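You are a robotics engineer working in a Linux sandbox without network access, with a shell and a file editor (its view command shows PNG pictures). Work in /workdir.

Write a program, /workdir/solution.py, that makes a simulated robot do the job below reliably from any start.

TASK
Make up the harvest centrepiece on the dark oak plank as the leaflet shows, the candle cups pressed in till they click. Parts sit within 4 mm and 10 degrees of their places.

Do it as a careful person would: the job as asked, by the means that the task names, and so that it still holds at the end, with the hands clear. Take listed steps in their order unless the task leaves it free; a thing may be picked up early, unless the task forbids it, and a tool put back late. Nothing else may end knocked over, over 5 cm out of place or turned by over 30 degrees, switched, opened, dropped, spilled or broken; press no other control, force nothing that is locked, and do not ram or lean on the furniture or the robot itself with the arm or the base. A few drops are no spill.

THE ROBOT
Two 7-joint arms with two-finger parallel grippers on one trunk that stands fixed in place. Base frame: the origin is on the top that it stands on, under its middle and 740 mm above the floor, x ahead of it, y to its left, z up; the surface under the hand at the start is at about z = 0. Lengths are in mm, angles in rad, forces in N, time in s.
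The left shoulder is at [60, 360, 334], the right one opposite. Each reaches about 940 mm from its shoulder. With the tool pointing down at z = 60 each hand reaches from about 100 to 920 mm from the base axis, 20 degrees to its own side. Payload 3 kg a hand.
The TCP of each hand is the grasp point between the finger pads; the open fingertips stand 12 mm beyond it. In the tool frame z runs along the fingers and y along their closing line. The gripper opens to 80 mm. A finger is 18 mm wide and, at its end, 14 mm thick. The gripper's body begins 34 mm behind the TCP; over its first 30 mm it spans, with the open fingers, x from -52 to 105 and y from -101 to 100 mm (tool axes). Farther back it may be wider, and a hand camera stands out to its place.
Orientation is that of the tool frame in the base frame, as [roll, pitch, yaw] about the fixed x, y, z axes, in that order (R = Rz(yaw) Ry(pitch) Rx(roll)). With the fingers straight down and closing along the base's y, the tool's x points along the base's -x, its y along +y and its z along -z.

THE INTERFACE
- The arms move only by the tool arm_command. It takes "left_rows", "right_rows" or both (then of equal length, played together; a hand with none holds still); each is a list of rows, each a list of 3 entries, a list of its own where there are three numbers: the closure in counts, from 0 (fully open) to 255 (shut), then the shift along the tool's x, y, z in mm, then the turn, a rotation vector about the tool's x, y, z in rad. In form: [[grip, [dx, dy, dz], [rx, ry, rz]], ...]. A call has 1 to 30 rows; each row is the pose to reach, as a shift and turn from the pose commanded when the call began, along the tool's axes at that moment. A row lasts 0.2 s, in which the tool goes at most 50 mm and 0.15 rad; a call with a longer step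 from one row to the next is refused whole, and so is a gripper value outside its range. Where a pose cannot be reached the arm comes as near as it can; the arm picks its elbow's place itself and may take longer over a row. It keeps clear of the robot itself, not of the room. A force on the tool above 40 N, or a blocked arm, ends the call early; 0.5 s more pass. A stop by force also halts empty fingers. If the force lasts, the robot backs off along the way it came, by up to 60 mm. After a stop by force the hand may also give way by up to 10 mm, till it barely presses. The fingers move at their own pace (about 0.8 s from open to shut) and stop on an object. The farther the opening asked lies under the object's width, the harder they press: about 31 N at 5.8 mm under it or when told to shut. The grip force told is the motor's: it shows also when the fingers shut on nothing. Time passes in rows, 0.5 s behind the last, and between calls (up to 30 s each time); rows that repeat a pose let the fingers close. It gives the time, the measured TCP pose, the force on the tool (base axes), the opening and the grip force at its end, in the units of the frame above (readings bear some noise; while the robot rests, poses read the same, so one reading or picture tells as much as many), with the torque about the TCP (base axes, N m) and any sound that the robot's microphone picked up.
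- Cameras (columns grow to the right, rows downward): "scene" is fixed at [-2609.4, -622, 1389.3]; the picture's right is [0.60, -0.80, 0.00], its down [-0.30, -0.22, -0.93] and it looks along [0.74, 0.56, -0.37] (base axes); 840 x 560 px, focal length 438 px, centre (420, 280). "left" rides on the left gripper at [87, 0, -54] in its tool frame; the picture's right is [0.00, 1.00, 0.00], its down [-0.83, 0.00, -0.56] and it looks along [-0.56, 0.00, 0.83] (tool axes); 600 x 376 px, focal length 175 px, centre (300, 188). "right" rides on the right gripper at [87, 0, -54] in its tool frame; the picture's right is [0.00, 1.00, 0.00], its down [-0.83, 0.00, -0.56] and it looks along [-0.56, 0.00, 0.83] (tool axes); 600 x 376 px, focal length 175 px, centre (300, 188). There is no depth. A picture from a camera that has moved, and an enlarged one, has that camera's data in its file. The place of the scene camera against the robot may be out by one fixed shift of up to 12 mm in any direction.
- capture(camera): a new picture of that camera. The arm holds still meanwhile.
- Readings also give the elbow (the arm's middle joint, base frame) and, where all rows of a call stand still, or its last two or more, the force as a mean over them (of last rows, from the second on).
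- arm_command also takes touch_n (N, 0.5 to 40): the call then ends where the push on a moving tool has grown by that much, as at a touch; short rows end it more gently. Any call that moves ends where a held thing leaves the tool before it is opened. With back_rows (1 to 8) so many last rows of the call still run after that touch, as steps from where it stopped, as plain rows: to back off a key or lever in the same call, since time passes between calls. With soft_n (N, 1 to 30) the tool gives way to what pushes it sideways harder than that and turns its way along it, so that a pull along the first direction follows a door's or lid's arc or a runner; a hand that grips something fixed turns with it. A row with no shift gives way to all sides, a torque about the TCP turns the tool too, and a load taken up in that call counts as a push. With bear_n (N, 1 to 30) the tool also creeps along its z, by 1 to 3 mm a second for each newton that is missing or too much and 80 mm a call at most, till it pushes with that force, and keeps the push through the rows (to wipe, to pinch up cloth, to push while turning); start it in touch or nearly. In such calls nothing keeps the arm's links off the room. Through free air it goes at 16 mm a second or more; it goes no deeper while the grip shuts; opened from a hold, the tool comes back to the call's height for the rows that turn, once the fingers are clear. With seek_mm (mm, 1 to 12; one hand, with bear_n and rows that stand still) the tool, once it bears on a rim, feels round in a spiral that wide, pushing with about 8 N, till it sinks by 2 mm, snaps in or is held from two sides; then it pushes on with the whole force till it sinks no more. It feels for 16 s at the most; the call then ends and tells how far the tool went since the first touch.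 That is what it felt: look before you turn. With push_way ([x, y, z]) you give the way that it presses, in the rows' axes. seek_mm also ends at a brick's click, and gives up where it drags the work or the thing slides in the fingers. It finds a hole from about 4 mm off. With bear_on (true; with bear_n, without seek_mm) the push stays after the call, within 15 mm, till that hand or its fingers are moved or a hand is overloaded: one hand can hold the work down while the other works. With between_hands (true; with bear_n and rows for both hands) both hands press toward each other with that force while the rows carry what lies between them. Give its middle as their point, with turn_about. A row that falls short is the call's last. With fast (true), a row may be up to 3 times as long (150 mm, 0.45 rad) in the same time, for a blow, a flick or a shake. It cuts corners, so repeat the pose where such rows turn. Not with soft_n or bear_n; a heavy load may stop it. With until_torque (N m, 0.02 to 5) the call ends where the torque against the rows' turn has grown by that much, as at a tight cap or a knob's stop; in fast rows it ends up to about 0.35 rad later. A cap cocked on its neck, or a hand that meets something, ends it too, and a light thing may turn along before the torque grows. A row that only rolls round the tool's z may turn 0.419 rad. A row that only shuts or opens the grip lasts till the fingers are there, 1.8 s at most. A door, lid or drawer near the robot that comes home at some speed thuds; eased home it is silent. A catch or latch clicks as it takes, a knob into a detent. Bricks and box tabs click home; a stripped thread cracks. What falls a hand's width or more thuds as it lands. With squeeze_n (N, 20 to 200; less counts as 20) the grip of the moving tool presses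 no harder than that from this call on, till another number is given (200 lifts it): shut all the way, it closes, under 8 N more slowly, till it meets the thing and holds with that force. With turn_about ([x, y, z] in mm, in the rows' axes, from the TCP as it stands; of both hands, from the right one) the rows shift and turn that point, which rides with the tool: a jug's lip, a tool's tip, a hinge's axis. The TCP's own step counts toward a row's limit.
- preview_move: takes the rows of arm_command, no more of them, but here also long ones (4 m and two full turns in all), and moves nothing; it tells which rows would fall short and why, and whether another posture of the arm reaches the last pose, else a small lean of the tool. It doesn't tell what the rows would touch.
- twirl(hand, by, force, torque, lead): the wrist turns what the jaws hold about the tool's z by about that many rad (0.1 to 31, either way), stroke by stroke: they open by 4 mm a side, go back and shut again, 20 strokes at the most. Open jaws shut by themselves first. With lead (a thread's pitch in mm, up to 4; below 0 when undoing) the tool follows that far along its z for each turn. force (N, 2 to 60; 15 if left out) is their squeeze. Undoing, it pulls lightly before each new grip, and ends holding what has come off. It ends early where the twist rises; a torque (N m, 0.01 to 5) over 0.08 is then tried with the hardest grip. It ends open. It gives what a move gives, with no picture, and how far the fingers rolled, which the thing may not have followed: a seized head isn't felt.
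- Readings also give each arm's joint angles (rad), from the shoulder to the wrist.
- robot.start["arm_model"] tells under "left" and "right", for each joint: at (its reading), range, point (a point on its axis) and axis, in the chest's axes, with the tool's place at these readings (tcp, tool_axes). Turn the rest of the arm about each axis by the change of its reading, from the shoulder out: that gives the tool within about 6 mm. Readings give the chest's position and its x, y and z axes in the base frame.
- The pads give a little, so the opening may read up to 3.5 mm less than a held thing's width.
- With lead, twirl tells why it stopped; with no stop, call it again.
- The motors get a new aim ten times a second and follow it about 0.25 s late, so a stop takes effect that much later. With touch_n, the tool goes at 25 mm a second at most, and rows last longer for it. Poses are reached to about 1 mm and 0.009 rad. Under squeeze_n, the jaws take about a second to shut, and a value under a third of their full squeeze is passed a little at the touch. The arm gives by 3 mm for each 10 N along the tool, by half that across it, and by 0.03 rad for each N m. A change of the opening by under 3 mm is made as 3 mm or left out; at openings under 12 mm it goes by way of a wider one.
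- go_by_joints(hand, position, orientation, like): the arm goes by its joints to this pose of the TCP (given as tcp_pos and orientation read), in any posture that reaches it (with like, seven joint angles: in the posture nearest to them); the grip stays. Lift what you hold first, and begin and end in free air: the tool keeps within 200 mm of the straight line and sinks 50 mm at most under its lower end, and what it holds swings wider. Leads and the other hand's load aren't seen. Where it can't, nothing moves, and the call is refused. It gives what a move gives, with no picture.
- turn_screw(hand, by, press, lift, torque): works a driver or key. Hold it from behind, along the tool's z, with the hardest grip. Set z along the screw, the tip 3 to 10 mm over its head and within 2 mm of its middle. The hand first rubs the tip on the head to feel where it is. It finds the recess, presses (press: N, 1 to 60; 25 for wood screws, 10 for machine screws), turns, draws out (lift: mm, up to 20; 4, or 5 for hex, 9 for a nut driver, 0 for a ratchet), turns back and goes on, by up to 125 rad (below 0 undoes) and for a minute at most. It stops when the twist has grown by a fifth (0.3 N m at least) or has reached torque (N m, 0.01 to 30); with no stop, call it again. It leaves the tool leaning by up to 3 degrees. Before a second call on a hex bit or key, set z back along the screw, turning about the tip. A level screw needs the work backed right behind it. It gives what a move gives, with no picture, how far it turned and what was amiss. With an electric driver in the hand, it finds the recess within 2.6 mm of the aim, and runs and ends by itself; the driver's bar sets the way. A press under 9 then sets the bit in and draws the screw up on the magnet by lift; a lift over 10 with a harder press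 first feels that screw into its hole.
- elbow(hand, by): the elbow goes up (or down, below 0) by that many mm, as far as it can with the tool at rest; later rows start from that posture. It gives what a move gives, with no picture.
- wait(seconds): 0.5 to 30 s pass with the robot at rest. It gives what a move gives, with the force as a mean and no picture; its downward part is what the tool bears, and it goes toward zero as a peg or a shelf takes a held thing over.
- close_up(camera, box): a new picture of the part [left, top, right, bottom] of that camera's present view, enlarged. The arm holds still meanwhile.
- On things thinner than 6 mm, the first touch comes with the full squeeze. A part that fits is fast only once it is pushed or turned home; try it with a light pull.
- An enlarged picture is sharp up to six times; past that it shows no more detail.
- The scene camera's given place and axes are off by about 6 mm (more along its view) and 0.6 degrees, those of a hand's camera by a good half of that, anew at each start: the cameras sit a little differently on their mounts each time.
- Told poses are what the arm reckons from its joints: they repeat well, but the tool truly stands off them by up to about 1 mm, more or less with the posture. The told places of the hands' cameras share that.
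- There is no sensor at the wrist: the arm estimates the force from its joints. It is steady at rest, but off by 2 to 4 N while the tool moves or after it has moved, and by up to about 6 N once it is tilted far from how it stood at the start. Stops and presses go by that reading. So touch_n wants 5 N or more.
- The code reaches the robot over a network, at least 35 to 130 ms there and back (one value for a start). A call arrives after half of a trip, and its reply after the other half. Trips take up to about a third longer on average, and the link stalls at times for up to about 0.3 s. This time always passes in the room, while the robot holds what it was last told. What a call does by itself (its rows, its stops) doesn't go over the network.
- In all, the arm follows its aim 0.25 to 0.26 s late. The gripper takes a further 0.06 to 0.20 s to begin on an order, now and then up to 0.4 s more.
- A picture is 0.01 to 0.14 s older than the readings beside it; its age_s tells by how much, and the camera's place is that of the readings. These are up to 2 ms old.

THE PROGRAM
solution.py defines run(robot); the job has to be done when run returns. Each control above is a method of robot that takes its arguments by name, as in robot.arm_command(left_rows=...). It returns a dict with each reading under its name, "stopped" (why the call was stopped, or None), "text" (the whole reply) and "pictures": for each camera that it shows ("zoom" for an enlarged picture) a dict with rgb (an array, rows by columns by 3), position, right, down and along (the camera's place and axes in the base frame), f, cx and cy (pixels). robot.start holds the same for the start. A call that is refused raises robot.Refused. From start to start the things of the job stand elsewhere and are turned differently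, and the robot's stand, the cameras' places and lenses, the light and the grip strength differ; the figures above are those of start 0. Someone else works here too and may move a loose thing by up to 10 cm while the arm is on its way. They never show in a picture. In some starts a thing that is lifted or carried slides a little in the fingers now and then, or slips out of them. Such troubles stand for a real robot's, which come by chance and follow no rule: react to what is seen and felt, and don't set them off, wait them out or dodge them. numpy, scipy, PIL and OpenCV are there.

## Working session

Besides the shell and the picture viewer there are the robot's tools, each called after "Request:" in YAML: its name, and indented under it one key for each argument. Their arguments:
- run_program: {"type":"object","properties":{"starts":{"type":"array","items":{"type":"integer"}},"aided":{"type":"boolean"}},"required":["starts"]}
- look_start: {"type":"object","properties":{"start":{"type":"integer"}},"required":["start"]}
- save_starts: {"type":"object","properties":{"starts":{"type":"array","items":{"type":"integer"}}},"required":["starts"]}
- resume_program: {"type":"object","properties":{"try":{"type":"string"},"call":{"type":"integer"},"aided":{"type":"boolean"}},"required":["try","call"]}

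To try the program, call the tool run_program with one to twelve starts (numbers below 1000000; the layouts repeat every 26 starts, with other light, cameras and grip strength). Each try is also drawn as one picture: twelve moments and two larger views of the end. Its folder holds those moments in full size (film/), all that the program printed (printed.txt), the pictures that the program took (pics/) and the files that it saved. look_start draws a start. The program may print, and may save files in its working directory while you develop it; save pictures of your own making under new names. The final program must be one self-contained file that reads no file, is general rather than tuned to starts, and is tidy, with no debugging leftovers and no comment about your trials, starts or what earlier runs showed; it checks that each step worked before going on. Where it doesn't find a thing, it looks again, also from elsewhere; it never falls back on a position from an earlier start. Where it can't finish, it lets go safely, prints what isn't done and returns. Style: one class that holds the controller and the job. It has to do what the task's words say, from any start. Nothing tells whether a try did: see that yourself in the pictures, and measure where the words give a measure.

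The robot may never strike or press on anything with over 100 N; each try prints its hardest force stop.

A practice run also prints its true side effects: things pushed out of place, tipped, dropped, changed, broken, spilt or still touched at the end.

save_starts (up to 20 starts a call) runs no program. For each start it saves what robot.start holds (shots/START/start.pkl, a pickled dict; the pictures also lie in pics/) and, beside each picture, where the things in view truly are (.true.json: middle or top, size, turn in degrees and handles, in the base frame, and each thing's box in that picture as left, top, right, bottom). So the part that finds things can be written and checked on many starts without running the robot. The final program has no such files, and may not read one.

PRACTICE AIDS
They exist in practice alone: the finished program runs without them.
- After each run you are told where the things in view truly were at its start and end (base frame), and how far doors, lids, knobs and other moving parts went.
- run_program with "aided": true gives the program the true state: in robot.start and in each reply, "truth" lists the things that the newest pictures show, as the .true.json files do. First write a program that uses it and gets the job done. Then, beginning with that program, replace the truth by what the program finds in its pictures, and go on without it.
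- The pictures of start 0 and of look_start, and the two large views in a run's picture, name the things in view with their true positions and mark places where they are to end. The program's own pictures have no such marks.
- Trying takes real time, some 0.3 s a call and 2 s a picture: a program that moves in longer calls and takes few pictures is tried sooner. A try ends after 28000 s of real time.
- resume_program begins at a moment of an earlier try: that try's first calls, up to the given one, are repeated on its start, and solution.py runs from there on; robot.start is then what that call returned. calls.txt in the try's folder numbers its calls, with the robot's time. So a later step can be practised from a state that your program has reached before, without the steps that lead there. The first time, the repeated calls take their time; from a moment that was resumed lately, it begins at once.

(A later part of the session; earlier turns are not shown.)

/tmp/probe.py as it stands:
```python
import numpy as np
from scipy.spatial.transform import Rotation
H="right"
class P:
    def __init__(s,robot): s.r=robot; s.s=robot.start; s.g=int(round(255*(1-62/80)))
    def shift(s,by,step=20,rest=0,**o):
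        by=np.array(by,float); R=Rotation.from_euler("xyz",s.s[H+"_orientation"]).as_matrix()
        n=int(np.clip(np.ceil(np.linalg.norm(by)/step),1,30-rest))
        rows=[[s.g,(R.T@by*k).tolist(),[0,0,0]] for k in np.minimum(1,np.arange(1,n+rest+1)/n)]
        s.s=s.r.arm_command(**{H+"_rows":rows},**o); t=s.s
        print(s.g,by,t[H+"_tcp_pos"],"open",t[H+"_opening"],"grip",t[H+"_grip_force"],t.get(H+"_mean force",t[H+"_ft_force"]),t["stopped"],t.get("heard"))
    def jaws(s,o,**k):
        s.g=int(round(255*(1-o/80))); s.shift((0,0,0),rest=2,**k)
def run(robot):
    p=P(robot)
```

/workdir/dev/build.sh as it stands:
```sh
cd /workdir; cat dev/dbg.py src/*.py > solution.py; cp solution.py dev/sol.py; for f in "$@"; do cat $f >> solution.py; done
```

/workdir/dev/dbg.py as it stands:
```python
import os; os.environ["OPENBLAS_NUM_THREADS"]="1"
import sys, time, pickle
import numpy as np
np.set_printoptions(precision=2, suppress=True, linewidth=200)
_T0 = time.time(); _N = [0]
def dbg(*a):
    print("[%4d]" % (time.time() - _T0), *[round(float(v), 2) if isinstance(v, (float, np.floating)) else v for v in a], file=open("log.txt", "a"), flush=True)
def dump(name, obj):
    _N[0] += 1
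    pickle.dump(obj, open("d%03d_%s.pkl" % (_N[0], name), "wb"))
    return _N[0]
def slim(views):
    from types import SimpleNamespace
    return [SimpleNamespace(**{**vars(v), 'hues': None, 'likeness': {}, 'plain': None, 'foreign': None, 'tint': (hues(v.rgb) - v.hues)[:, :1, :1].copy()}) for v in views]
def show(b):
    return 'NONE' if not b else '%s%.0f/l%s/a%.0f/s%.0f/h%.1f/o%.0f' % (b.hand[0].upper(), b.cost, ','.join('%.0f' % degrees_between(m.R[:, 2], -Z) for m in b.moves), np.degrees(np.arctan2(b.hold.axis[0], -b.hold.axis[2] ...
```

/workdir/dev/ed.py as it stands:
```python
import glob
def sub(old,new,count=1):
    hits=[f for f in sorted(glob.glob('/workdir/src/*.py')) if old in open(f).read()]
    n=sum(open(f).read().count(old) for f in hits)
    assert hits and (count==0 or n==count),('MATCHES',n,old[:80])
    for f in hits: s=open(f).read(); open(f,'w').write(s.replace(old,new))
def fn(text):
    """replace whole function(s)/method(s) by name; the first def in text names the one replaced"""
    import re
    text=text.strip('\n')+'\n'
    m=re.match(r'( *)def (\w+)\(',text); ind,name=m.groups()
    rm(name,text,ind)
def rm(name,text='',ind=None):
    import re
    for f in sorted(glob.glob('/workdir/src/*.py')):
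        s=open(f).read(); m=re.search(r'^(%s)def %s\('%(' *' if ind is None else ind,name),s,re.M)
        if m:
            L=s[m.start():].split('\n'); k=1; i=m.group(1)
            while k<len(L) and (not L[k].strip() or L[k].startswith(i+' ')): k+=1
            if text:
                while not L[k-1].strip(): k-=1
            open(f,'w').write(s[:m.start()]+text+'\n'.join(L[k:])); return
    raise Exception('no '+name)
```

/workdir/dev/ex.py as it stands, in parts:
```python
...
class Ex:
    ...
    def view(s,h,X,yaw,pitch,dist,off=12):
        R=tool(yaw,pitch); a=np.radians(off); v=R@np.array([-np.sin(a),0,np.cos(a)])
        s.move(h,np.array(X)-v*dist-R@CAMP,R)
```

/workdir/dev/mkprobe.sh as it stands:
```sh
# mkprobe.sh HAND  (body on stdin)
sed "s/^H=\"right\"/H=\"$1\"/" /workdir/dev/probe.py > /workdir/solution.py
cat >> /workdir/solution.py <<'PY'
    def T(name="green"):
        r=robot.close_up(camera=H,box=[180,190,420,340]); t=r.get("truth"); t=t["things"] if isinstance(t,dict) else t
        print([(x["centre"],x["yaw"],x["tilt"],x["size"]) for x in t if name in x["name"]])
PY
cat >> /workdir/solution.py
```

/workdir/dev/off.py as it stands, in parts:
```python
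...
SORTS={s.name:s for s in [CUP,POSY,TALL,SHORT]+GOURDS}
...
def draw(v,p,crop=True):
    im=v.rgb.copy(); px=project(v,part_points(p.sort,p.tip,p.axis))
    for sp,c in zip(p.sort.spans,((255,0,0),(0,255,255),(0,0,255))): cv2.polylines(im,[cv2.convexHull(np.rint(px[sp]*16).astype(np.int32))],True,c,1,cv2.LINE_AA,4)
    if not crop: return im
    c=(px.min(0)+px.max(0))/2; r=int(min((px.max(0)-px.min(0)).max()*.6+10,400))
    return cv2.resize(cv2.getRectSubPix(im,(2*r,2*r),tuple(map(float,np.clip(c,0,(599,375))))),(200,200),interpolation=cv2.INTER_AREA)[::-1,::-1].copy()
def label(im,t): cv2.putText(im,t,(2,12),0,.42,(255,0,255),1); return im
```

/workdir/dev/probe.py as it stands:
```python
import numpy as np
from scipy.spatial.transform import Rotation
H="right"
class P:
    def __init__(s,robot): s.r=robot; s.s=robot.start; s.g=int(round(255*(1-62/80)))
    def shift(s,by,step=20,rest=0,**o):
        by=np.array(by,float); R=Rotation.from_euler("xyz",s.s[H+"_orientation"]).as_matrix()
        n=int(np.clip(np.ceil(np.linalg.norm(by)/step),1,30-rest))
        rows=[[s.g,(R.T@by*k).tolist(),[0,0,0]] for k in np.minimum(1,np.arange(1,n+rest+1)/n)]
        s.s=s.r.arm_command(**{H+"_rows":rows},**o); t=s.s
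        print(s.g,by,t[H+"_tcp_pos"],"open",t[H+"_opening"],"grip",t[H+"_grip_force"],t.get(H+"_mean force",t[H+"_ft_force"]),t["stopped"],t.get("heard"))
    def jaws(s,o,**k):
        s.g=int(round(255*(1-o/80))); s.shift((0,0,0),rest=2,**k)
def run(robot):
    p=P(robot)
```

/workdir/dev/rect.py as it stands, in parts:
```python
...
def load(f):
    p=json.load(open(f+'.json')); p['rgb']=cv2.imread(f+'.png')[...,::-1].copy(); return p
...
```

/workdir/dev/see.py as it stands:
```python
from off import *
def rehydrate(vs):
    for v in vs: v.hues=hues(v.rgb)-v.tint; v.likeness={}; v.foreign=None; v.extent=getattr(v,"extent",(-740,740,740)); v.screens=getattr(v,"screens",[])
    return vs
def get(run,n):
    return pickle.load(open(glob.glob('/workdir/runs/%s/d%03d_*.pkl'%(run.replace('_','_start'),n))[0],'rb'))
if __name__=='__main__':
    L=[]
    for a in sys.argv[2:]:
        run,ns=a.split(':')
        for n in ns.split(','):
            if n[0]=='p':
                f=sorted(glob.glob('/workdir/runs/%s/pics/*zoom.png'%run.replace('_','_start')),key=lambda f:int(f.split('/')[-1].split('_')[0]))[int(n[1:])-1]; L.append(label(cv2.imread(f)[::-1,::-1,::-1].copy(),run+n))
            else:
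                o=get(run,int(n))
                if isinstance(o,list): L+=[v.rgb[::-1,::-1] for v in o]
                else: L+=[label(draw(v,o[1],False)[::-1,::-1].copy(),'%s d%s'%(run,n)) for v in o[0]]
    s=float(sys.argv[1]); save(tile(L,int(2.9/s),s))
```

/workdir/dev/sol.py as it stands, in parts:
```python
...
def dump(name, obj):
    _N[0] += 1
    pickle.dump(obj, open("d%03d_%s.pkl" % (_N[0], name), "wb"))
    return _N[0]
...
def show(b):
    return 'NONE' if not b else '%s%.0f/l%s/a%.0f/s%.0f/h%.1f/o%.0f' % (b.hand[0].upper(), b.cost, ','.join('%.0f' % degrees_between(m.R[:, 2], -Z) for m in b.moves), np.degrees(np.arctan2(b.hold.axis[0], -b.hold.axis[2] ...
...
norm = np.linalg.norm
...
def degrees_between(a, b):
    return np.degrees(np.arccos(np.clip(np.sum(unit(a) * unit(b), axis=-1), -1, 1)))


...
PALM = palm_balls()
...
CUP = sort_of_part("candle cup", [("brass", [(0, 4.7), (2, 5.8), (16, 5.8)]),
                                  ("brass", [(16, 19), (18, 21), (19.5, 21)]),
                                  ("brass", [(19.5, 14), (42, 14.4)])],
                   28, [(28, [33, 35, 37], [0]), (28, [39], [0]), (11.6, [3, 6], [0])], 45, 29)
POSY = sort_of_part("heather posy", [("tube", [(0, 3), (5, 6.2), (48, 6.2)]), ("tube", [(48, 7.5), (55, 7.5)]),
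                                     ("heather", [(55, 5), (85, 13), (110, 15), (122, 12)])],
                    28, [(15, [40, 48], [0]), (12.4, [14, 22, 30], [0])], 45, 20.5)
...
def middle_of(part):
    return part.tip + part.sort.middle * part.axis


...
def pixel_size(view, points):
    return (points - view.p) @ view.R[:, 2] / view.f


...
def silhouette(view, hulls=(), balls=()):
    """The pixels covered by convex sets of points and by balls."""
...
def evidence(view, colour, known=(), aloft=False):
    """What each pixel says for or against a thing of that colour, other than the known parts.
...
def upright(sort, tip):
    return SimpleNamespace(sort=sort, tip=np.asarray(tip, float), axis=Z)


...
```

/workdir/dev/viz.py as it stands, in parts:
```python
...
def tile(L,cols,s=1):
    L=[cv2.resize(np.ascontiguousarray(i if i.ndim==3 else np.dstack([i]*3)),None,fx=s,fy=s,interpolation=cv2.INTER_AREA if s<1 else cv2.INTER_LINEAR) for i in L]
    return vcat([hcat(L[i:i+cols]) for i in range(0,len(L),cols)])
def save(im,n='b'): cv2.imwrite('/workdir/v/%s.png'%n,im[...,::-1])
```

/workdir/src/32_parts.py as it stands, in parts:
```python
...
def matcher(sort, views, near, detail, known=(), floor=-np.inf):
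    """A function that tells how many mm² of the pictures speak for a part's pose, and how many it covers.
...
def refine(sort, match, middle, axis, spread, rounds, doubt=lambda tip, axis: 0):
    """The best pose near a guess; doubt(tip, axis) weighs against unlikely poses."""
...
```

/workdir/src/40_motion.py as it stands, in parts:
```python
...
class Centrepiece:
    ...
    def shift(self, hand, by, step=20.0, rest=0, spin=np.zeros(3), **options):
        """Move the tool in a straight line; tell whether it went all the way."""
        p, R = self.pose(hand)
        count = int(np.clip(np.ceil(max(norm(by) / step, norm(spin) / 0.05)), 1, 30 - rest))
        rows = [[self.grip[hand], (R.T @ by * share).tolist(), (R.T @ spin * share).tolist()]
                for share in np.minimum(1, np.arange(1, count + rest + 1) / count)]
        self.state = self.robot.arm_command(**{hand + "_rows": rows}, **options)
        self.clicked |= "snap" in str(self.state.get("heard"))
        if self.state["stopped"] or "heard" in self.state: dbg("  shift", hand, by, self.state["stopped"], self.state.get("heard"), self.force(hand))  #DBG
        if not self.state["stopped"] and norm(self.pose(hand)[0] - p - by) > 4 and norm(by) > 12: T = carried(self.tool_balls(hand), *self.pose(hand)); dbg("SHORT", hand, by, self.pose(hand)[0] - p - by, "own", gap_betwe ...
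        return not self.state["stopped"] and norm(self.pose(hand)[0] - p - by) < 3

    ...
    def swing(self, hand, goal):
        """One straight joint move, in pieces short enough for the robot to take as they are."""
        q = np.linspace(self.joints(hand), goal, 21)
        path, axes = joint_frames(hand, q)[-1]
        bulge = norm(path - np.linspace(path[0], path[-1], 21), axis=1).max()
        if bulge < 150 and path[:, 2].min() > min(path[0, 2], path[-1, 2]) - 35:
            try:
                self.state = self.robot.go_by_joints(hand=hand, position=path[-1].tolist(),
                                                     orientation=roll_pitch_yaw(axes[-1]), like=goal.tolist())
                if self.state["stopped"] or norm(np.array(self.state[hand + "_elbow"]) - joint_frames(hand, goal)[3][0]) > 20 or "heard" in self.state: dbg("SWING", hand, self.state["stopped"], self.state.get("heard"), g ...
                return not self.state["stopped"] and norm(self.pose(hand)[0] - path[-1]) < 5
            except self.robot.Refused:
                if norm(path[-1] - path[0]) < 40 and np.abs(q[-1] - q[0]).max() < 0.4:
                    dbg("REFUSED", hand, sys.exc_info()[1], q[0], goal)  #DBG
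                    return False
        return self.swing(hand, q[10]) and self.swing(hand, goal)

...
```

```bash
cd /workdir && grep -E "=====|force on the tool (went|rose|exce|above)|SWING|SETBACK|stopped" runs/078_start109/log.txt | sed 's/the commanded pose.*one//; s/the commanded pose now lies.*got//; s/the force on the tool changed by as much as was asked/touch/' | cut -c1-200 | head -60; python3 - <<'EOF'
import glob,re
# cups: 'left' before the click and push at click
import numpy as np
rows=[]
for d in sorted(glob.glob('/workdir/runs/078_*')+glob.glob('/workdir/runs/057_*')+glob.glob('/workdir/runs/051_*')):
    L=open(d+'/log.txt').read().split('=====')
    for b in L:
        if not b.startswith(' candle cup'): continue
        ps=re.findall(r'push ([-\d.]+) \[([^\]]*)\] \[[^\]]*\] (\w+)',b)
        ms=re.findall(r'measured candle cup \[[^\]]*\] ([\d.]+) fit ([\d.-]+) open ([\d.]+) sep (\d+)',b)
        ov=re.findall(r'over (\S+)',b)
        if ps:
            F=np.array([[float(x) for x in p[1].split()] for p in ps])
            rows.append((F[:,2].max(),np.hypot(F[:,0],F[:,1]).max(),d[-12:],len(ps),ps[-1][0],ms[-1],ov[-1][:14]))
rows.sort(reverse=True)
print(len(rows))
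for r in rows[:14]: print('%.0f %.0f'%r[:2],*r[2:])
print(np.percentile([r[0] for r in rows],[10,50,90]))
EOF
```

```text
[   2] ===== candle cup 0 t 2.8 cpu 0.6
[ 275]   shift left [ -0.  -0. -18.] stopped in row 8 (left hand): touch;  [ 0.2 -1.2  0.6]
[ 303] ===== candle cup 2 t 202.3 cpu 34.52
[ 397]   shift left [ -0.  -0. -18.] stopped in row 12 (left hand): touch;  [ 0.2  0.6 -0.6]
[ 506] ===== candle cup 4 t 369.4 cpu 40.76
[ 587]   shift left [ -0.  -0. -18.] stopped in row 14 (left hand): touch;  [ 0.3 -0.6  0.1]
[ 613] ===== heather posy 1 t 476.6 cpu 47.14
[ 856]   shift left [ -0.   -0.  -26.5] stopped in row 11 (left hand): touch;  [-0.1 -0.3 -0.9]
[ 892] ===== heather posy 3 t 701.5 cpu 105.25
[ 933]   shift left [ -0.   -0.  -11.5] stopped in row 18 (left hand): touch;  [0.5 0.1 2.5]
[ 936] ===== heather posy 3 t 765.8 cpu 109.88
[1012] SWING left None None [-0.12  1.35  1.84  2.33 -1.39  2.01 -3.55] [-0.02 -0.07 -0.01  0.    0.03 -0.06 -0.01]
[1033] ===== heather posy 3 t 904.1 cpu 117.31
[1080] ===== tall candle 2 t 961.6 cpu 120.35
[1203]   shift left [ -0.  -0. -22.] stopped in row 10 (left hand): touch;  [ 0.9 -0.3  0. ]
[1327]   shift left [-1.88  0.99 -7.15] stopped in row 2 (left hand): the force on the tool passed its limit at 40 N (the readings are from after the stop);  [-0.1  0.4  2. ]
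[1399]   shift left [-2.36  2.09 -9.71] stopped in row 3 (left hand): the force on the tool passed its limit at 40 N (the readings are from after the stop);  [ 1.3 -0.8  2.5]
[1437]   shift left [ -0.  -0. -22.] stopped in row 5 (left hand): touch;  [0.5 0.4 3.2]
[1521]   shift left [-1.68 -0.05 -7.35] stopped in row 2 (left hand): the force on the tool passed its limit at 42 N (the readings are from after the stop);  [-0.5 -0.2  1.7]
[1549]   shift left [-1.27 -0.09 -9.4 ] stopped in row 3 (left hand): the force on the tool passed its limit at 49 N (the readings are from after the stop);  [-0.7 -0.2  3.8]
[1579] ===== tall candle 2 t 1347.2 cpu 221.39
[1657]   shift right [ 0.24 -0.34 -2.47] stopped in row 2 (right hand): the force on the tool passed its limit at 42 N (the readings are from after the stop);  [0.3 0.4 2.6]
[1686]   shift right [-0.69 -1.8  -9.2 ] stopped in row 2 (right hand): the force on the tool passed its limit at 50 N (the readings are from after the stop);  [-0.5  0.5  3.5]
[1721]   shift right [-1.42 -1.73 -9.23] stopped in row 2 (right hand): the force on the tool passed its limit at 49 N (the readings are from after the stop);  [ 0.2 -0.9  3.5]
[1752]   shift right [ -0.02  -1.64 -10.31] stopped in row 3 (right hand): the force on the tool passed its limit at 45 N (the readings are from after the stop);  [-0.5 -1.   5. ]
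[1806]   shift right [ -0.  -0. -22.] stopped in row 27 (right hand): touch;  [-0.1 -1.2  1.6]
[1824] SETBACK the tall candle doesn't sit at its place
[1824] ===== tall candle 2 t 1571.0 cpu 238.09
[1934]   shift right [ -0.  -0. -22.] stopped in row 20 (right hand): touch;  [-0.4 -0.1 -0.1]
[1965] ===== short candle 0 t 1728.0 cpu 259.29
[2043] ===== short candle 4 t 1822.1 cpu 263.45
[2124] ===== white gourd 5 t 1927.7 cpu 267.84
[2205] ===== orange gourd 6 t 2040.5 cpu 272.43
[2275] ===== green gourd 7 t 2136.8 cpu 276.81
[2344]   shift right [ -0.   -0.  -11.5] stopped in row 19 (right hand): touch;  [ 1.  -2.1  0.5]
[2346] ===== green gourd 7 t 2225.9 cpu 291.96
[2489] ===== striped gourd 8 t 2375.8 cpu 316.13
[2512] SETBACK the striped gourd is not where it was
[2512] ===== striped gourd 8 t 2415.0 cpu 320.41
[2588] ===== striped gourd 8 t 2523.9 cpu 330.79
108
38 17 078_start109 38 8.82 ('12.34', '0.61', '27.4', '37') L2/l52/a-52/s2
23 7 057_start101 15 -0.25 ('1.17', '0.68', '27.6', '52') L2/l7/a7/s1/h0
23 5 078_start105 12 0.87 ('1.22', '0.71', '27.2', '54') R1/l8/a-8/s0/h
22 5 /051_start66 12 0.31 ('0.19', '0.33', '27.8', '53') L1/l24/a24/s0/
22 5 057_start101 12 0.84 ('0.93', '0.59', '27.3', '53') L2/l0/a0/s0/h0
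22 4 /057_start96 13 0.9 ('2.88', '0.4', '27.5', '67') L2/l0/a0/s0/h0
21 3 057_start101 10 2.73 ('1.41', '0.63', '27.6', '51') R2/l39/a39/s-1
21 4 078_start104 14 1.32 ('0.38', '0.55', '27.8', '100') L2/l16/a-16/s0
21 3 /051_start89 11 0.65 ('0.61', '0.39', '27.3', '89') L2/l48/a48/s0/
21 3 078_start122 12 1.45 ('2.11', '0.59', '27.5', '83') L2/l0/a0/s0/h0
20 5 /051_start77 12 1.96 ('1.65', '0.71', '27.2', '37') L2/l41/a41/s1/
20 3 /057_start95 11 1.54 ('1.35', '0.67', '28.1', '53') L2/l48/a48/s0/
20 3 078_start109 11 1.18 ('1.68', '0.62', '27.7', '72') L2/l32/a32/s0/
20 4 /051_start77 12 -0.2 ('1.0', '0.64', '28.2', '52') L2/l24/a-24/s0
[14.597 17.845 20.45 ]
```

```bash
cd /workdir && awk '$2>255 && $2<372' runs/078_start109/calls.txt | cut -c1-110 | tr '\n' ';' | sed 's/arm_command/a/g; s/go_by_joints/g/g; s/ s / /g'; cd dev && python3 see.py .9 078_109:5
```

```text
133 255.8 a;134 259.8 g;135 260.9 wait;136 260.9 close_up;137 263.1 g;138 264.8 g;139 265.9 wait;140 266.0 close_up;141 269.4 g;142 270.8 a;143 272.0 g;144 275.0 a;145 276.0 a;146 277.1 a;147 278.1 a;148 279.1 a;149 280.1 a;150 281.1 a;151 282.1 a;152 285.2 a;153 286.4 a;154 287.9 a;155 289.5 a;156 291.1 a;157 292.7 a;158 294.3 a;159 295.9 a;160 297.5 a;161 299.1 a;162 300.7 a;163 302.3 a;164 303.9 a;165 305.4 a;166 307.4 a;167 309.2 a;168 310.4 a;169 311.9 a;170 313.5 a;171 315.1 a;172 316.7 a;173 318.3 a;174 319.9 a;175 321.5 a;176 323.3 a;177 325.1 a;178 326.3 a;179 327.9 a;180 329.4 a;181 331.0 a;182 332.6 a;183 334.2 a;184 335.8 a;185 337.2 a;186 339.0 a;187 340.2 a;188 341.8 a;189 343.4 a;190 344.9 a;191 346.5 a;192 348.1 a;193 349.7 a;194 351.1 a;195 352.7 a;196 353.9 a;197 355.5 a;198 357.1 a;199 358.7 a;200 360.2 a;201 361.8 a;202 363.4 a;203 365.0 a;204 366.4 a;205 368.2 a;206 369.4 a;207 370.4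 g;
```

View /workdir/v/b.png

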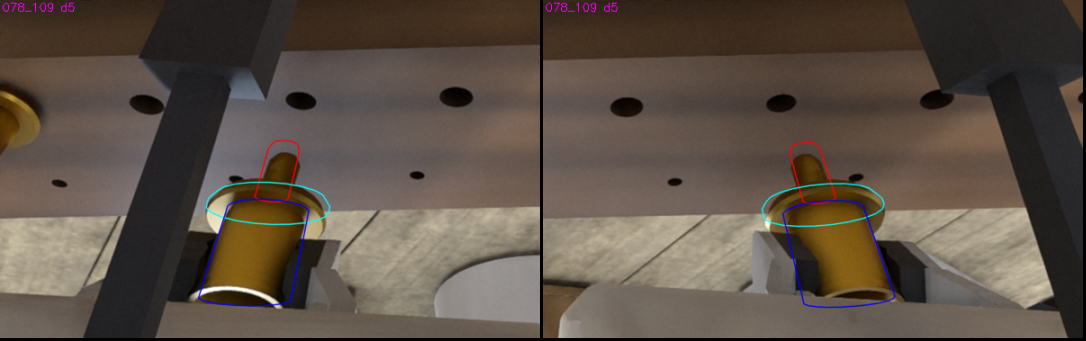

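```bash
cd /workdir && cat > /tmp/body.txt <<'EOF'
    print(robot.start[H+"_tcp_pos"],robot.start[H+"_orientation"]); T("cup")
    p.jaws(45); T("cup")
EOF
sh dev/mkprobe.sh left < /tmp/body.txt; python3 - <<'EOF'
import glob,re
import numpy as np
from collections import defaultdict
B=defaultdict(list); big=[]
for d in sorted(glob.glob('/workdir/runs/078_*')+glob.glob('/workdir/runs/057_*')+glob.glob('/workdir/runs/051_*')+glob.glob('/workdir/runs/032_*')):
    L=open(d+'/log.txt').read()
    for m in re.finditer(r'measured ([a-z ]+) \[([^\]]*)\] ([\d.]+) fit ([\d.-]+) open ([\d.]+) sep (\d+) (\d+)',L):
        if float(m[3])>4.5 and 'cup' in m[1]: big.append((d[-12:].split('/')[-1],*m.groups()[1:]))
    for b in L.split('====='):
        if not b.startswith(' candle cup'): continue
        ps=re.findall(r'push ([-\d.]+) \[([^\]]*)\] \[[^\]]*\] (\w+)',b)
        if len(ps)>30: continue
        for p in ps:
            F=[float(x) for x in p[1].split()]
            B[int(float(p[0])//2)*2].append((F[2],np.hypot(*F[:2])))
for k in sorted(B): print(k,len(B[k]),np.percentile(B[k],[50,90,100],axis=0).T.round(0).tolist())
for b in big: print(*b)
EOF
```

```text
-4 1 [[16.0, 16.0, 16.0], [1.0, 1.0, 1.0]]
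-2 13 [[17.0, 19.0, 21.0], [3.0, 4.0, 5.0]]
0 159 [[16.0, 19.0, 39.0], [2.0, 4.0, 9.0]]
2 143 [[16.0, 19.0, 29.0], [3.0, 4.0, 7.0]]
4 418 [[14.0, 19.0, 23.0], [3.0, 4.0, 6.0]]
6 322 [[7.0, 11.0, 15.0], [2.0, 3.0, 5.0]]
8 175 [[5.0, 7.0, 8.0], [2.0, 3.0, 5.0]]
10 316 [[4.0, 6.0, 9.0], [1.0, 3.0, 5.0]]
12 50 [[2.0, 4.0, 7.0], [2.0, 4.0, 5.0]]
14 25 [[2.0, 9.0, 14.0], [2.0, 4.0, 5.0]]
16 6 [[5.0, 12.0, 13.0], [1.0, 3.0, 4.0]]
032_start72 -11.43   0.22  -1.98 22.87 0.46 27.9 55 3
032_start72 -17.3    6.95 -11.71 22.09 0.53 27.9 114 4
051_start72 -11.12  -1.12  -2.94 24.84 0.5 27.6 55 3
051_start77 -14.3   11.61  -6.34 36.01 0.28 27.2 53 7
057_start90 -9.47 -4.2  -7.2  39.69 0.28 27.5 51 5
057_start98 -10.33   0.05  -1.68 23.05 0.53 27.6 55 3
057_start98  1.96 -0.37 -0.89 5.62 0.39 27.5 91 9
078_start109  5.54  0.61 -1.49 12.34 0.61 27.4 37 5
078_start116 -8.16 -3.58 -6.33 39.57 0.26 27.9 52 5
```

Request:
resume_program:
  try: "078_start109"
  call: 165
  aided: true

```text
start 109: the program ran to its end; ended at 308 s after 3 calls; force stops 0; side effects: none; picture: runs/079_start109/film.png
truly, at the start (base frame, mm): oak plank middle [291.0, 160.0, 23.0], turned -148.0 degrees; short candle middle [242.0, 536.0, 63.0], turned -72.0 degrees; tall candle middle [219.0, 607.0, 83.0], turned -72.0 degrees; short candle middle [266.0, 465.0, 63.0], turned -72.0 degrees; white gourd middle [521.0, -275.0, 30.0], turned 129.0 degrees; orange gourd middle [461.0, -79.0, 28.0], turned -104.0 degrees; green gourd middle [158.0, 12.0, 29.0], turned -40.0 degrees; striped gourd middle [185.0, -186.0, 31.0], turned 17.0 degrees; heather posy middle [271.0, -355.0, 14.0], turned -106.0 degrees; heather posy middle [544.0, -183.0, 14.0], turned 49.0 degrees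; candle cup middle [430.0, 401.0, 21.0], turned 49.0 degrees; candle cup middle [188.0, 651.0, 17.0], turned 25.0 degrees; candle cup middle [105.0, 627.0, 21.0], turned 54.0 degrees; candle block middle [209.0, 525.0, 17.0], turned -72.0 degrees; centrepiece leaflet middle [611.0, 293.0, 133.0], turned -94.0 degrees; gourd block middle [325.0, -135.0, 17.0], turned -90.0 degrees
truly, at the end (base frame, mm): oak plank middle [291.0, 160.0, 23.0], turned -148.0 degrees; short candle middle [242.0, 536.0, 63.0], turned -72.0 degrees; tall candle middle [219.0, 607.0, 83.0], turned -72.0 degrees; short candle middle [266.0, 465.0, 63.0], turned -72.0 degrees; white gourd middle [521.0, -275.0, 30.0], turned 129.0 degrees; orange gourd middle [461.0, -79.0, 28.0], turned -104.0 degrees; green gourd middle [158.0, 12.0, 29.0], turned -40.0 degrees; striped gourd middle [185.0, -186.0, 31.0], turned 17.0 degrees; heather posy middle [271.0, -355.0, 14.0], turned -106.0 degrees; heather posy middle [544.0, -183.0, 14.0], turned 49.0 degrees; candle cup middle [416.0, 205.0, 51.0], turned -19.0 degrees; candle cup middle [309.0, 130.0, 61.0], turned 41.0 degrees; candle cup middle [105.0, 627.0, 21.0], turned 54.0 degrees; gourd block middle [325.0, -135.0, 17.0], turned -90.0 degrees; centrepiece leaflet middle [611.0, 293.0, 133.0], turned -94.0 degrees; candle block middle [209.0, 525.0, 17.0], turned -72.0 degrees
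[313.9, 126.2, 76.6] [3.084, 0.897, -1.054]
[([416.0, 205.0, 51.0], -19.0, 0, [42.0, 42.0, 42.0]), ([308.0, 134.0, 64.0], 45.0, 28, [42.0, 42.0, 42.0]), ([105.0, 627.0, 21.0], 54.0, 0, [42.0, 42.0, 42.0])]
112 [0. 0. 0.] [313.8, 126.1, 76.5] open 45.2 grip 0.1 [-0.84, -0.72, -0.4] None None
[([416.0, 205.0, 51.0], -19.0, 0, [42.0, 42.0, 42.0]), ([309.0, 130.0, 61.0], 41.0, 40, [42.0, 42.0, 42.0]), ([105.0, 627.0, 21.0], 54.0, 0, [42.0, 42.0, 42.0])]
```

```bash
cd /workdir && grep -n "def matcher" -A62 src/32_parts.py; grep -n "def tip_shows" -A14 src/32_parts.py; cat dev/see.py
```

```text
10:def matcher(sort, views, near, detail, known=(), floor=-np.inf):
11-    """A function that tells how many mm² of the pictures speak for a part's pose, and how many it covers.
12-
13-    What is below the floor sticks in a hole and doesn't show."""
14-    layers, aloft = [], near[2] > 55
15-    for view in views:
16-        scale = min(1.0, pixel_size(view, near) / detail)
17-        maps = {colour: cv2.resize(evidence(view, colour, known, aloft), None, fx=scale, fy=scale,
18-                                   interpolation=cv2.INTER_AREA) for colour in dict(sort.pieces)}
19-        layers.append((view, scale, [maps[colour] for colour, _ in sort.pieces], (pixel_size(view, near) / scale) ** 2))
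20-    weights = [{"pick": 3, "stalk": 1.5, "heather": 0.4 * (near[2] < 80)}.get(colour, 1) for colour, _ in sort.pieces]
21-
22-    def match(tip, axis):
23-        points = np.maximum(part_points(sort, tip, axis), (-np.inf, -np.inf, floor))
24-        total = covered = 0.0
25-        for view, scale, maps, area in layers:
26-            pixels = (project(view, points) + 0.5) * scale - 0.5
27-            left, top, wide, high = cv2.boundingRect(pixels.astype(np.float32))
28-            window = np.s_[max(top, 0):max(top + high + 1, 0), max(left, 0):max(left + wide + 1, 0)]
29-            label = np.zeros(maps[0][window].shape, np.uint8)
30-            if not label.size:
31-                continue
32-            pixels -= max(left, 0), max(top, 0)
33-            for k in range(len(maps))[::1 if axis @ (view.p - near) > 0 else -1]:
34-                fill(label, pixels[sort.spans[k]], k + 1)
35-            for k, image in enumerate(maps):
36-                inside = image[window][label == k + 1]
37-                total += weights[k] * area * inside.sum()
38-                covered += weights[k] * area * inside.size
39-        return total / len(views), covered / len(views)
40-
41-    return match
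42-
43-
44-def showing(views, point):
45-    return [view for view in views if sample(view, view.hues[0], point[None, None])[1].all()]
46-
47-
48-def agreement(part, views, floor):
49-    """From -1 to 1, how well the pictures show a part at its noted pose."""
50-    if not views:
51-        return 0.0
52-    total, covered = matcher(part.sort, views, middle_of(part), 0.8, floor=floor)(part.tip, part.axis)
53-    return total / max(covered, 1)
54-
55-
56-def tip_shows(view, part):
57-    """Whether a picture shows a part's tip where its pose has it."""
58-    like = cv2.blur(likeness(view, part.sort.pieces[0][0]), (5, 5))
59-    values, seen = sample(view, like, part.tip + np.outer(np.arange(2, 12), part.axis)[None])
60-    return seen.all() and values.mean() > -0.4
61-
62-
63-def offset_in(view, part):
64-    """How far to the side of its noted pose one picture shows a part, and how well it fits there."""
65-    match = matcher(part.sort, [view], middle_of(part), 0.7, floor=socket_level(part))
66-    across = frame_along(unit(middle_of(part) - view.p))[:, :2]
67-    aside = across @ climb(lambda x: match(part.tip + across @ x, part.axis)[0] - 5 * norm(x), (0, 0), (6, 6), 8)
68-    total, covered = match(part.tip + aside, part.axis)
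69-    return norm(aside), total / max(covered, 1)
70-
71-
72-def refine(sort, match, middle, axis, spread, rounds, doubt=lambda tip, axis: 0):
56:def tip_shows(view, part):
57-    """Whether a picture shows a part's tip where its pose has it."""
58-    like = cv2.blur(likeness(view, part.sort.pieces[0][0]), (5, 5))
59-    values, seen = sample(view, like, part.tip + np.outer(np.arange(2, 12), part.axis)[None])
60-    return seen.all() and values.mean() > -0.4
61-
62-
63-def offset_in(view, part):
64-    """How far to the side of its noted pose one picture shows a part, and how well it fits there."""
65-    match = matcher(part.sort, [view], middle_of(part), 0.7, floor=socket_level(part))
66-    across = frame_along(unit(middle_of(part) - view.p))[:, :2]
67-    aside = across @ climb(lambda x: match(part.tip + across @ x, part.axis)[0] - 5 * norm(x), (0, 0), (6, 6), 8)
68-    total, covered = match(part.tip + aside, part.axis)
69-    return norm(aside), total / max(covered, 1)
70-
from off import *
def rehydrate(vs):
    for v in vs: v.hues=hues(v.rgb)-v.tint; v.likeness={}; v.foreign=None; v.extent=getattr(v,"extent",(-740,740,740)); v.screens=getattr(v,"screens",[])
    return vs
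def get(run,n):
    return pickle.load(open(glob.glob('/workdir/runs/%s/d%03d_*.pkl'%(run.replace('_','_start'),n))[0],'rb'))
if __name__=='__main__':
    L=[]
    for a in sys.argv[2:]:
        run,ns=a.split(':')
        for n in ns.split(','):
            if n[0]=='p':
                f=sorted(glob.glob('/workdir/runs/%s/pics/*zoom.png'%run.replace('_','_start')),key=lambda f:int(f.split('/')[-1].split('_')[0]))[int(n[1:])-1]; L.append(label(cv2.imread(f)[::-1,::-1,::-1].copy(),run+n))
            else:
                o=get(run,int(n))
                if isinstance(o,list): L+=[v.rgb[::-1,::-1] for v in o]
                else: L+=[label(draw(v,o[1],False)[::-1,::-1].copy(),'%s d%s'%(run,n)) for v in o[0]]
    s=float(sys.argv[1]); save(tile(L,int(2.9/s),s))
```

```bash
cd /workdir/dev && sh -c 'cd /workdir && sh dev/build.sh' && cat > t_cup9.py <<'EOF'
from see import *
vs,f=get('078_109',5); rehydrate(vs)
prior=upright(CUP,(305.8,136.3,67))
print(f.tip,f.axis)
m=matcher(CUP,vs,middle_of(prior),0.25)
print(m(f.tip,f.axis),m(prior.tip,prior.axis))
g=refine(CUP,m,middle_of(prior),Z,0.8,14); print(g.tip,g.axis,g.score,g.fit)
L=[]
for v in vs:
    print(v.p)
    e=evidence(v,'brass',(),True)
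    L+=[draw(v,prior,False)[::-1,::-1].copy(),draw(v,g,False)[::-1,::-1].copy(), np.dstack([((e+1)*127).astype(np.uint8)]*3)[::-1,::-1].copy()]
L=[x[100:,150:450].copy() for x in L]
import PIL.Image as I
I.fromarray(np.vstack([np.hstack(L[:3]),np.hstack(L[3:])])).resize((1260,772)).save('/workdir/v/b.png')
EOF
python3 t_cup9.py; sed -n 72,90p ../src/32_parts.py
```

```text
[306.45 130.8   64.17] [-0.11  0.18  0.98]
(np.float64(908.5379631143226), np.float64(1485.7760548358776)) (np.float64(717.8851402791731), np.float64(1710.66574611162))
[306.63 130.7   64.17] [-0.12  0.18  0.98] 908.1552540839659 0.612835674642643
[ 348.8  -121.31  190.31]
[505.19 -29.68 190.27]
def refine(sort, match, middle, axis, spread, rounds, doubt=lambda tip, axis: 0):
    """The best pose near a guess; doubt(tip, axis) weighs against unlikely poses."""
    frame, lever = frame_along(axis), sort.length / 3

    def pose(x):
        along = unit(frame @ (x[3], x[4], lever))
        return middle + x[:3] - sort.middle * along, along

    tip, axis = pose(climb(lambda x: match(*pose(x))[0] - doubt(*pose(x)), np.zeros(5), [spread] * 5, rounds))
    total, covered = match(tip, axis)
    return SimpleNamespace(sort=sort, tip=tip, axis=axis, score=total - doubt(tip, axis), fit=total / max(covered, 1))


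def trued(posy, views, floor=-np.inf):
    """A posy's pose made exact by the straight edges of its tube and, where that shows, by the tube's end."""
    heights, across = np.arange(-10, 46, 0.5), np.arange(-11, 11.05, 0.1)
    frame, line = frame_along(posy.axis), posy.tip + np.outer(heights, posy.axis)
    sides, lines, ends = [], [], []
    for view in views:
```

View /workdir/v/b.png

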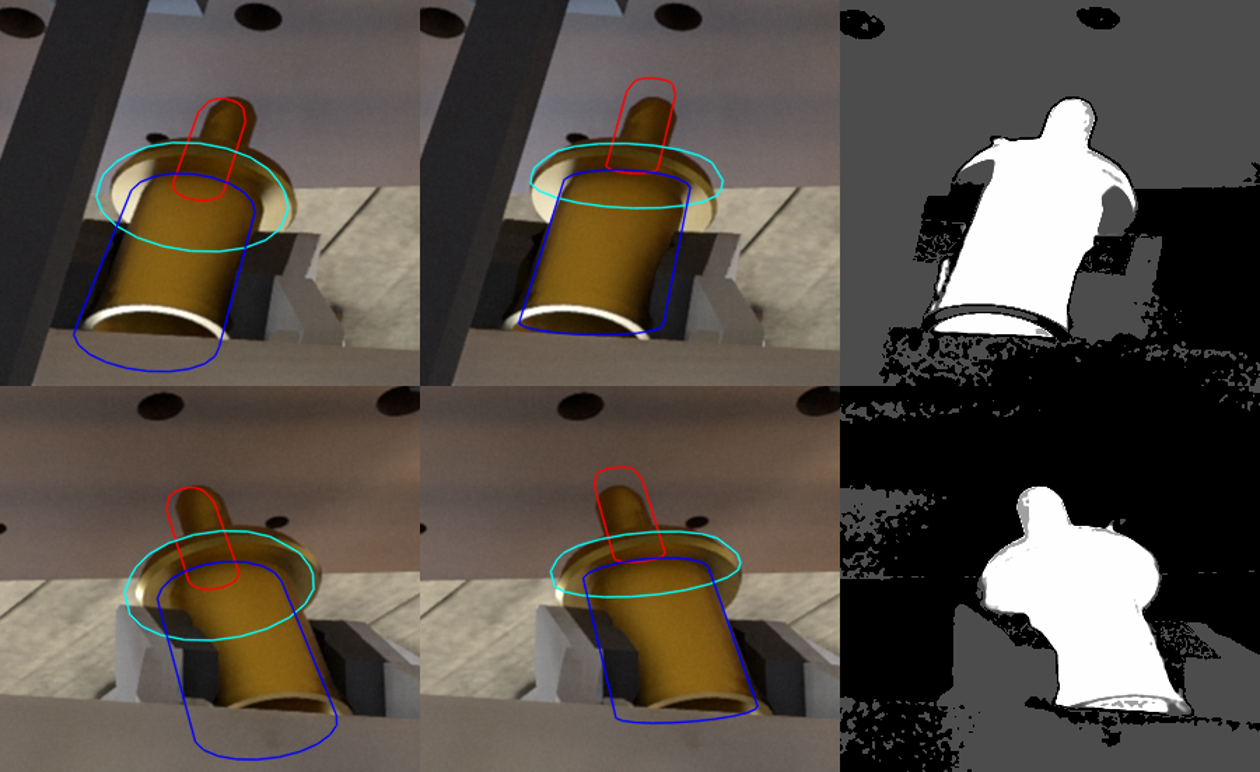

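```bash
cd /workdir && sed -n 1,75p src/50_look.py; cat dev/off.py | head -30
```

```text
    # ------------------------------------------------------------ taking pictures

    def picture(self, hand, box=CLEAR_VIEW):
        shot = self.robot.close_up(camera=hand, box=[float(v) for v in box])["pictures"]["zoom"]
        axes = np.column_stack([shot["right"], shot["down"], shot["along"]])
        colours, other = hues(shot["rgb"]), self.arm_balls(OTHER[hand], laden=False)
        fingers = carried(finger_balls(self.opening(OTHER[hand])), *self.pose(OTHER[hand]))[:, None]
        tint = self.tint.setdefault(hand, np.median(colours, (1, 2), keepdims=True))
        view = SimpleNamespace(hand=hand, rgb=shot["rgb"], hues=colours - tint, likeness={}, plain=None, screens=[],
                               f=shot["f"], centre=np.array([shot["cx"], shot["cy"]]) - 0.5,
                               told=(np.array(shot["position"], float), Rotation.from_matrix(axes).as_matrix()),
                               robot=np.vstack([link_balls(hand, self.joints(hand)), other[:-len(fingers)]]),
                               fingers=(fingers[..., :3] + (fingers[..., 3:] + 1) * directions(12)).reshape(2, -1, 3))
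        self.shots = view.n = getattr(self, "shots", 0) + 1  #DBG
        return self.inform(view)

    def inform(self, view):
        """Give a picture what is known by now of its camera and of the large things."""
        view.boards = [corners(board_solid(name, place)) for name, place in self.boards.items()]
        view.furniture = [*view.fingers, *map(corners, MAST + PLINTHS[2::4] + PLINTHS[3::4])]
        if self.leaflet is not None:
            view.furniture.append(on_board(self.leaflet, LEAFLET_CORNERS))
        view.extent, view.foreign = self.extent, None
        return remount(view, self.mount[view.hand])

    def picture_of(self, hand, points, border):
        """An enlarged picture of the points and so many mm around them, once the arm is at rest."""
        self.state = self.robot.wait(seconds=0.5)
        camera = camera_on(*self.pose(hand))
        pixels = project(camera, np.atleast_2d(points)[:, None] + border * np.vstack([camera.R.T, -camera.R.T]))
        low, high = pixels.min((0, 1)), pixels.max((0, 1))
        half = PICTURE / 2 * np.clip(((high - low) / PICTURE).max(), 1 / 6, 1)
        middle = np.clip((low + high) / 2, half, PICTURE - half)
        return self.picture(hand, np.concatenate([middle - half, middle + half]))

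    def camera_posture(self, hand, target, eye, yaws=range(-150, 181, 30)):
        """A posture with the hand's camera at the eye point and the target in the clear part of its picture."""
        R = np.array([tool_axes(yaw, pitch) for yaw in yaws for pitch in (-60, -45, -22, 0, 25)])
        p = eye - R @ CAMERA_AT
        cost = least_awkwardness(hand, p, R) + degrees_between(R[:, :, 0], self.pose(hand)[1][:, 0]) / 300
        order = [k for k in np.argsort(cost) if cost[k] < 4 and in_clear_view(camera_on(p[k], R[k]), target, 45)]
        found = (self.best_posture(hand, p[k], R[k]) for k in order[:8])
        return next((posture for posture in found if posture and posture.cost < 5), None)

    def hidden(self, hand, eyes, points, solids):
        """The share of the points that the other arm and the solids hide from each eye point, or nearly do."""
        along = np.linspace(0.03, 1, 45)[:, None] ** 1.5
        rays = points[:, None] + along * (eyes[:, None, None] - points[:, None])
        rays = np.concatenate([rays, np.full(rays.shape[:-1] + (1,), 1.5)], -1)
        arm = self.arm_balls(OTHER[hand], laden=False)
        blocked = (clearance(rays, solids) < 0) | np.array([gap_between(bundle, arm) < 0 for bundle in rays])
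        return (blocked + 0.3 * (clearance(rays + along * (0, 0, 0, 30), solids) < 0)).mean(1)

    def look_around(self, hand, points, border, count, heights, without=None, earlier=()):
        """Pictures of the points from several sides, from about these angles above the level."""
        target = points.mean(0)
        ways = np.array([rot(2, np.radians(around)) @ rot(1, -np.radians(up)) @ X
                         for up in heights for around in range(0, 360, 20)] * 3)
        ranges = np.repeat((290, 220, 380), len(ways) // 3)
        eyes = target + ways * ranges[:, None]
        own = 6 * self.hidden(hand, eyes, points, self.obstacles(without)[2:]) + self.random.uniform(0, 0.3, len(eyes))
        own += np.abs(np.degrees(np.arcsin(ways[:, 2])) - heights[0]) / 20 + np.abs(ranges - 280) / 200
        own[eyes[:, 0] < 60] = np.inf
        views = list(earlier)
        while len(views) < count:
            cost = own + sum(np.maximum(62 - degrees_between(ways, view.p - target), 0) ** 3 / 7000 for view in views)
            if cost.min() > 5:
                break
            k = np.where(cost <= 5, cost + norm(eyes - self.pose(hand)[0], axis=1) / 600, np.inf).argmin()
            own[k] = np.inf
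            posture = self.camera_posture(hand, target, eyes[k])
            if posture and self.travel(hand, posture.q):
                views.append(self.picture_of(hand, points, border))
                views[-1].screens = [part_points(part.sort, part.tip, part.axis) for part in self.parts()
                                     if part is not without and (middle_of(part) - target)[:2] @ ways[k, :2] > 0]
import os; os.environ['OMP_NUM_THREADS']='1'; os.environ['OPENBLAS_NUM_THREADS']='1'
from sol import *; from viz import *
import glob
cv2.setNumThreads(1)
SORTS={s.name:s for s in [CUP,POSY,TALL,SHORT]+GOURDS}
def load(f):
    d=pickle.load(open(f,'rb')); n=len(d['S'])//2
    tint={h:np.median(hues(d['S'][i].rgb),(1,2),keepdims=True) for h,i in (('left',n-1),('right',-1))}
    B={};paper=[]
    for t in d['T']:
        nm=t['name'].replace('oak ',''); ce=np.array(t['centre']); a=np.radians(t['yaw'])
        if nm in BOARDS: B[nm]=np.array([ce[0],ce[1],a])
        elif 'leaflet' in nm: a+=np.pi/2; d['leaflet']=np.array([ce[0]-96*np.cos(a),ce[1]-96*np.sin(a),a]); paper=leaflet_solids(d['leaflet'])
    d['B']=B
    for v in d['S']+d['C']+[v for _,vs in d['V'] for v in vs]:
        v.hues=hues(v.rgb)-tint[v.hand]; v.likeness={}; v.boards=[board_solid(*x) for x in B.items()]; v.paper=paper
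        v.robot=np.vstack([link_balls(h,REST)[:6] for h in HANDS])
    return d
def draw(v,p,crop=True):
    im=v.rgb.copy(); px=project(v,part_points(p.sort,p.tip,p.axis))
    for sp,c in zip(p.sort.spans,((255,0,0),(0,255,255),(0,0,255))): cv2.polylines(im,[cv2.convexHull(np.rint(px[sp]*16).astype(np.int32))],True,c,1,cv2.LINE_AA,4)
    if not crop: return im
    c=(px.min(0)+px.max(0))/2; r=int(min((px.max(0)-px.min(0)).max()*.6+10,400))
    return cv2.resize(cv2.getRectSubPix(im,(2*r,2*r),tuple(map(float,np.clip(c,0,(599,375))))),(200,200),interpolation=cv2.INTER_AREA)[::-1,::-1].copy()
def label(im,t): cv2.putText(im,t,(2,12),0,.42,(255,0,255),1); return im
```

```bash
cd /workdir && cat > /tmp/e.py <<'EOF'
import sys; sys.path.insert(0,'/workdir/dev')
from ed import *
sub('''def matcher(sort, views, near,''','''def veil(view, point):
    """The pixels in which the other hand is nearer than a point."""
    palm, reach = view.robot[-len(PALM):], norm(point - view.p)
    return silhouette(view, [finger for finger in view.fingers if norm(finger.mean(0) - view.p) < reach - 8],
                      palm[norm(palm[:, :3] - view.p, axis=1) < reach])


def matcher(sort, views, near,''')
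sub('''        scale = min(1.0, pixel_size(view, near) / detail)
        maps = {colour: cv2.resize(evidence(view, colour, known, aloft), None, fx=scale, fy=scale,
''','''        scale, least = min(1.0, pixel_size(view, near) / detail), np.where(veil(view, near), -0.05, -1)
        maps = {colour: cv2.resize(np.maximum(evidence(view, colour, known, aloft), least), None, fx=scale, fy=scale,
''')
sub('''What is below the floor sticks in a hole and doesn't show."""''','''What is below the floor sticks in a hole and doesn't show, nor does what is behind the other hand."""''')
EOF
python3 /tmp/e.py && sh dev/build.sh && cd dev && cat > t_veil.py <<'EOF'
from see import *
from multiprocessing import Pool
def one(fn):
    vs,f=pickle.load(open(fn,'rb')); rehydrate(vs); s=SORTS[f.sort.name]; f.sort=s
    if s is POSY: return None
    doubt=lambda tip,axis: 0.3*norm(tip-f.tip)+0.3*degrees_between(axis,f.axis)
    g=refine(s,matcher(s,vs,middle_of(f),0.9),middle_of(f),f.axis,2,10,doubt)
    g=refine(s,matcher(s,vs,middle_of(f),0.25),middle_of(g),g.axis,0.8,14,doubt)
    return fn,s.name,f.tip,f.axis,g.tip,g.axis,f.fit,g.fit
if __name__=='__main__':
    fs=sorted(glob.glob('/workdir/runs/078_*/d*_hold.pkl')+glob.glob('/workdir/runs/057_*/d*_hold.pkl'))
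    R=[r for r in Pool(2).map(one,fs) if r]
    pickle.dump(R,open('/tmp/veil.pkl','wb'))
    for name in SORTS:
        rr=[r for r in R if r[1]==name]
        if not rr: continue
        d=np.array([(norm((r[4]-r[2])[:2]),r[4][2]-r[2][2],degrees_between(r[3],r[5]),degrees_between(r[3],Z),degrees_between(r[5],Z)) for r in rr])
        print(name,len(rr),np.percentile(d,[50,90,100],axis=0).T.round(1).tolist())
        for r,x in zip(rr,d):
            if x[0]>1.2 or x[2]>3.5: print('   ',r[0][14:-9],x.round(1),round(r[6],2),round(r[7],2))
EOF
time python3 t_veil.py
```

```text
candle cup 75 [[0.4, 1.0, 9.3], [0.0, 0.5, 5.2], [0.4, 1.7, 22.5], [1.1, 2.9, 39.6], [1.2, 2.3, 51.1]]
    057_start100/d007 [1.3 0.5 2.1 3.4 1.3] 0.58 0.66
    057_start90/d005 [ 6.5  3.1 15.2 39.6 51.1] 0.28 0.48
    057_start98/d003 [ 9.3  5.2 22.5 23.4  1.1] 0.53 0.57
    057_start98/d009 [1.6 1.2 2.3 5.6 3.4] 0.39 0.56
    078_start109/d003 [ 2.4 -0.8  3.5  3.   1.2] 0.45 0.55
    078_start116/d005 [ 5.6  2.6 13.9 39.4 50.4] 0.26 0.46
tall candle 40 [[0.1, 0.2, 0.3], [-0.0, 0.4, 1.3], [0.1, 0.2, 0.4], [0.6, 1.3, 5.1], [0.6, 1.4, 5.2]]
short candle 49 [[0.2, 0.4, 0.9], [0.0, 0.3, 0.7], [0.2, 0.9, 1.8], [0.8, 1.8, 3.3], [0.8, 1.8, 2.8]]
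white gourd 26 [[0.1, 0.2, 0.6], [0.0, 0.3, 1.3], [0.3, 1.3, 4.4], [2.3, 4.9, 16.1], [2.0, 3.2, 16.2]]
    057_start99/d028 [0.6 1.3 4.4 5.2 2.8] -0.02 0.15
orange gourd 24 [[0.1, 0.3, 1.1], [-0.0, 0.8, 2.8], [0.5, 1.8, 4.3], [2.1, 3.6, 11.4], [1.9, 3.8, 10.3]]
    057_start90/d032 [1.1 2.8 4.3 3.6 2. ] 0.23 0.35
green gourd 26 [[0.1, 0.3, 0.6], [-0.0, 0.3, 0.6], [0.5, 1.0, 10.9], [2.1, 4.0, 5.8], [2.0, 4.9, 8.4]]
    057_start96/d041 [ 0.1 -3.7 10.9  3.   8.4] 0.14 0.19
striped gourd 24 [[0.1, 0.3, 0.3], [0.0, 0.2, 0.4], [0.5, 1.5, 2.2], [1.6, 2.8, 5.2], [1.6, 3.1, 5.4]]
real	0m54.314s
user	1m36.370s
sys	0m1.550s
```

```bash
cd /workdir/dev && python3 t_cup9.py && cat > t_v2.py <<'EOF'
from see import *
R={r[0][14:-9]:r for r in pickle.load(open('/tmp/veil.pkl','rb'))}
L=[]
for k in sys.argv[1:]:
    r=R[k.replace('_','_start').replace(':','/d')]; vs,f=pickle.load(open(r[0],'rb'))
    g=SimpleNamespace(sort=f.sort,tip=r[4],axis=r[5])
    L+=[label(draw(v,p),k+n) for p,n in((f,' old'),(g,' new')) for v in vs[:2]]
save(tile(L,8,0.9))
EOF
python3 t_v2.py 057_90:005 078_116:005 057_98:003 057_98:009 078_109:003 078_109:005 057_96:041 057_90:032
```

```text
[306.45 130.8   64.17] [-0.11  0.18  0.98]
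(np.float64(980.4083607296823), np.float64(1485.7760548358776)) (np.float64(860.5652498038944), np.float64(1710.66574611162))
[304.23 132.53  64.35] [-0.05  0.14  0.99] 978.7503559824975 0.6339515678747107
[ 348.8  -121.31  190.31]
[505.19 -29.68 190.27]
```

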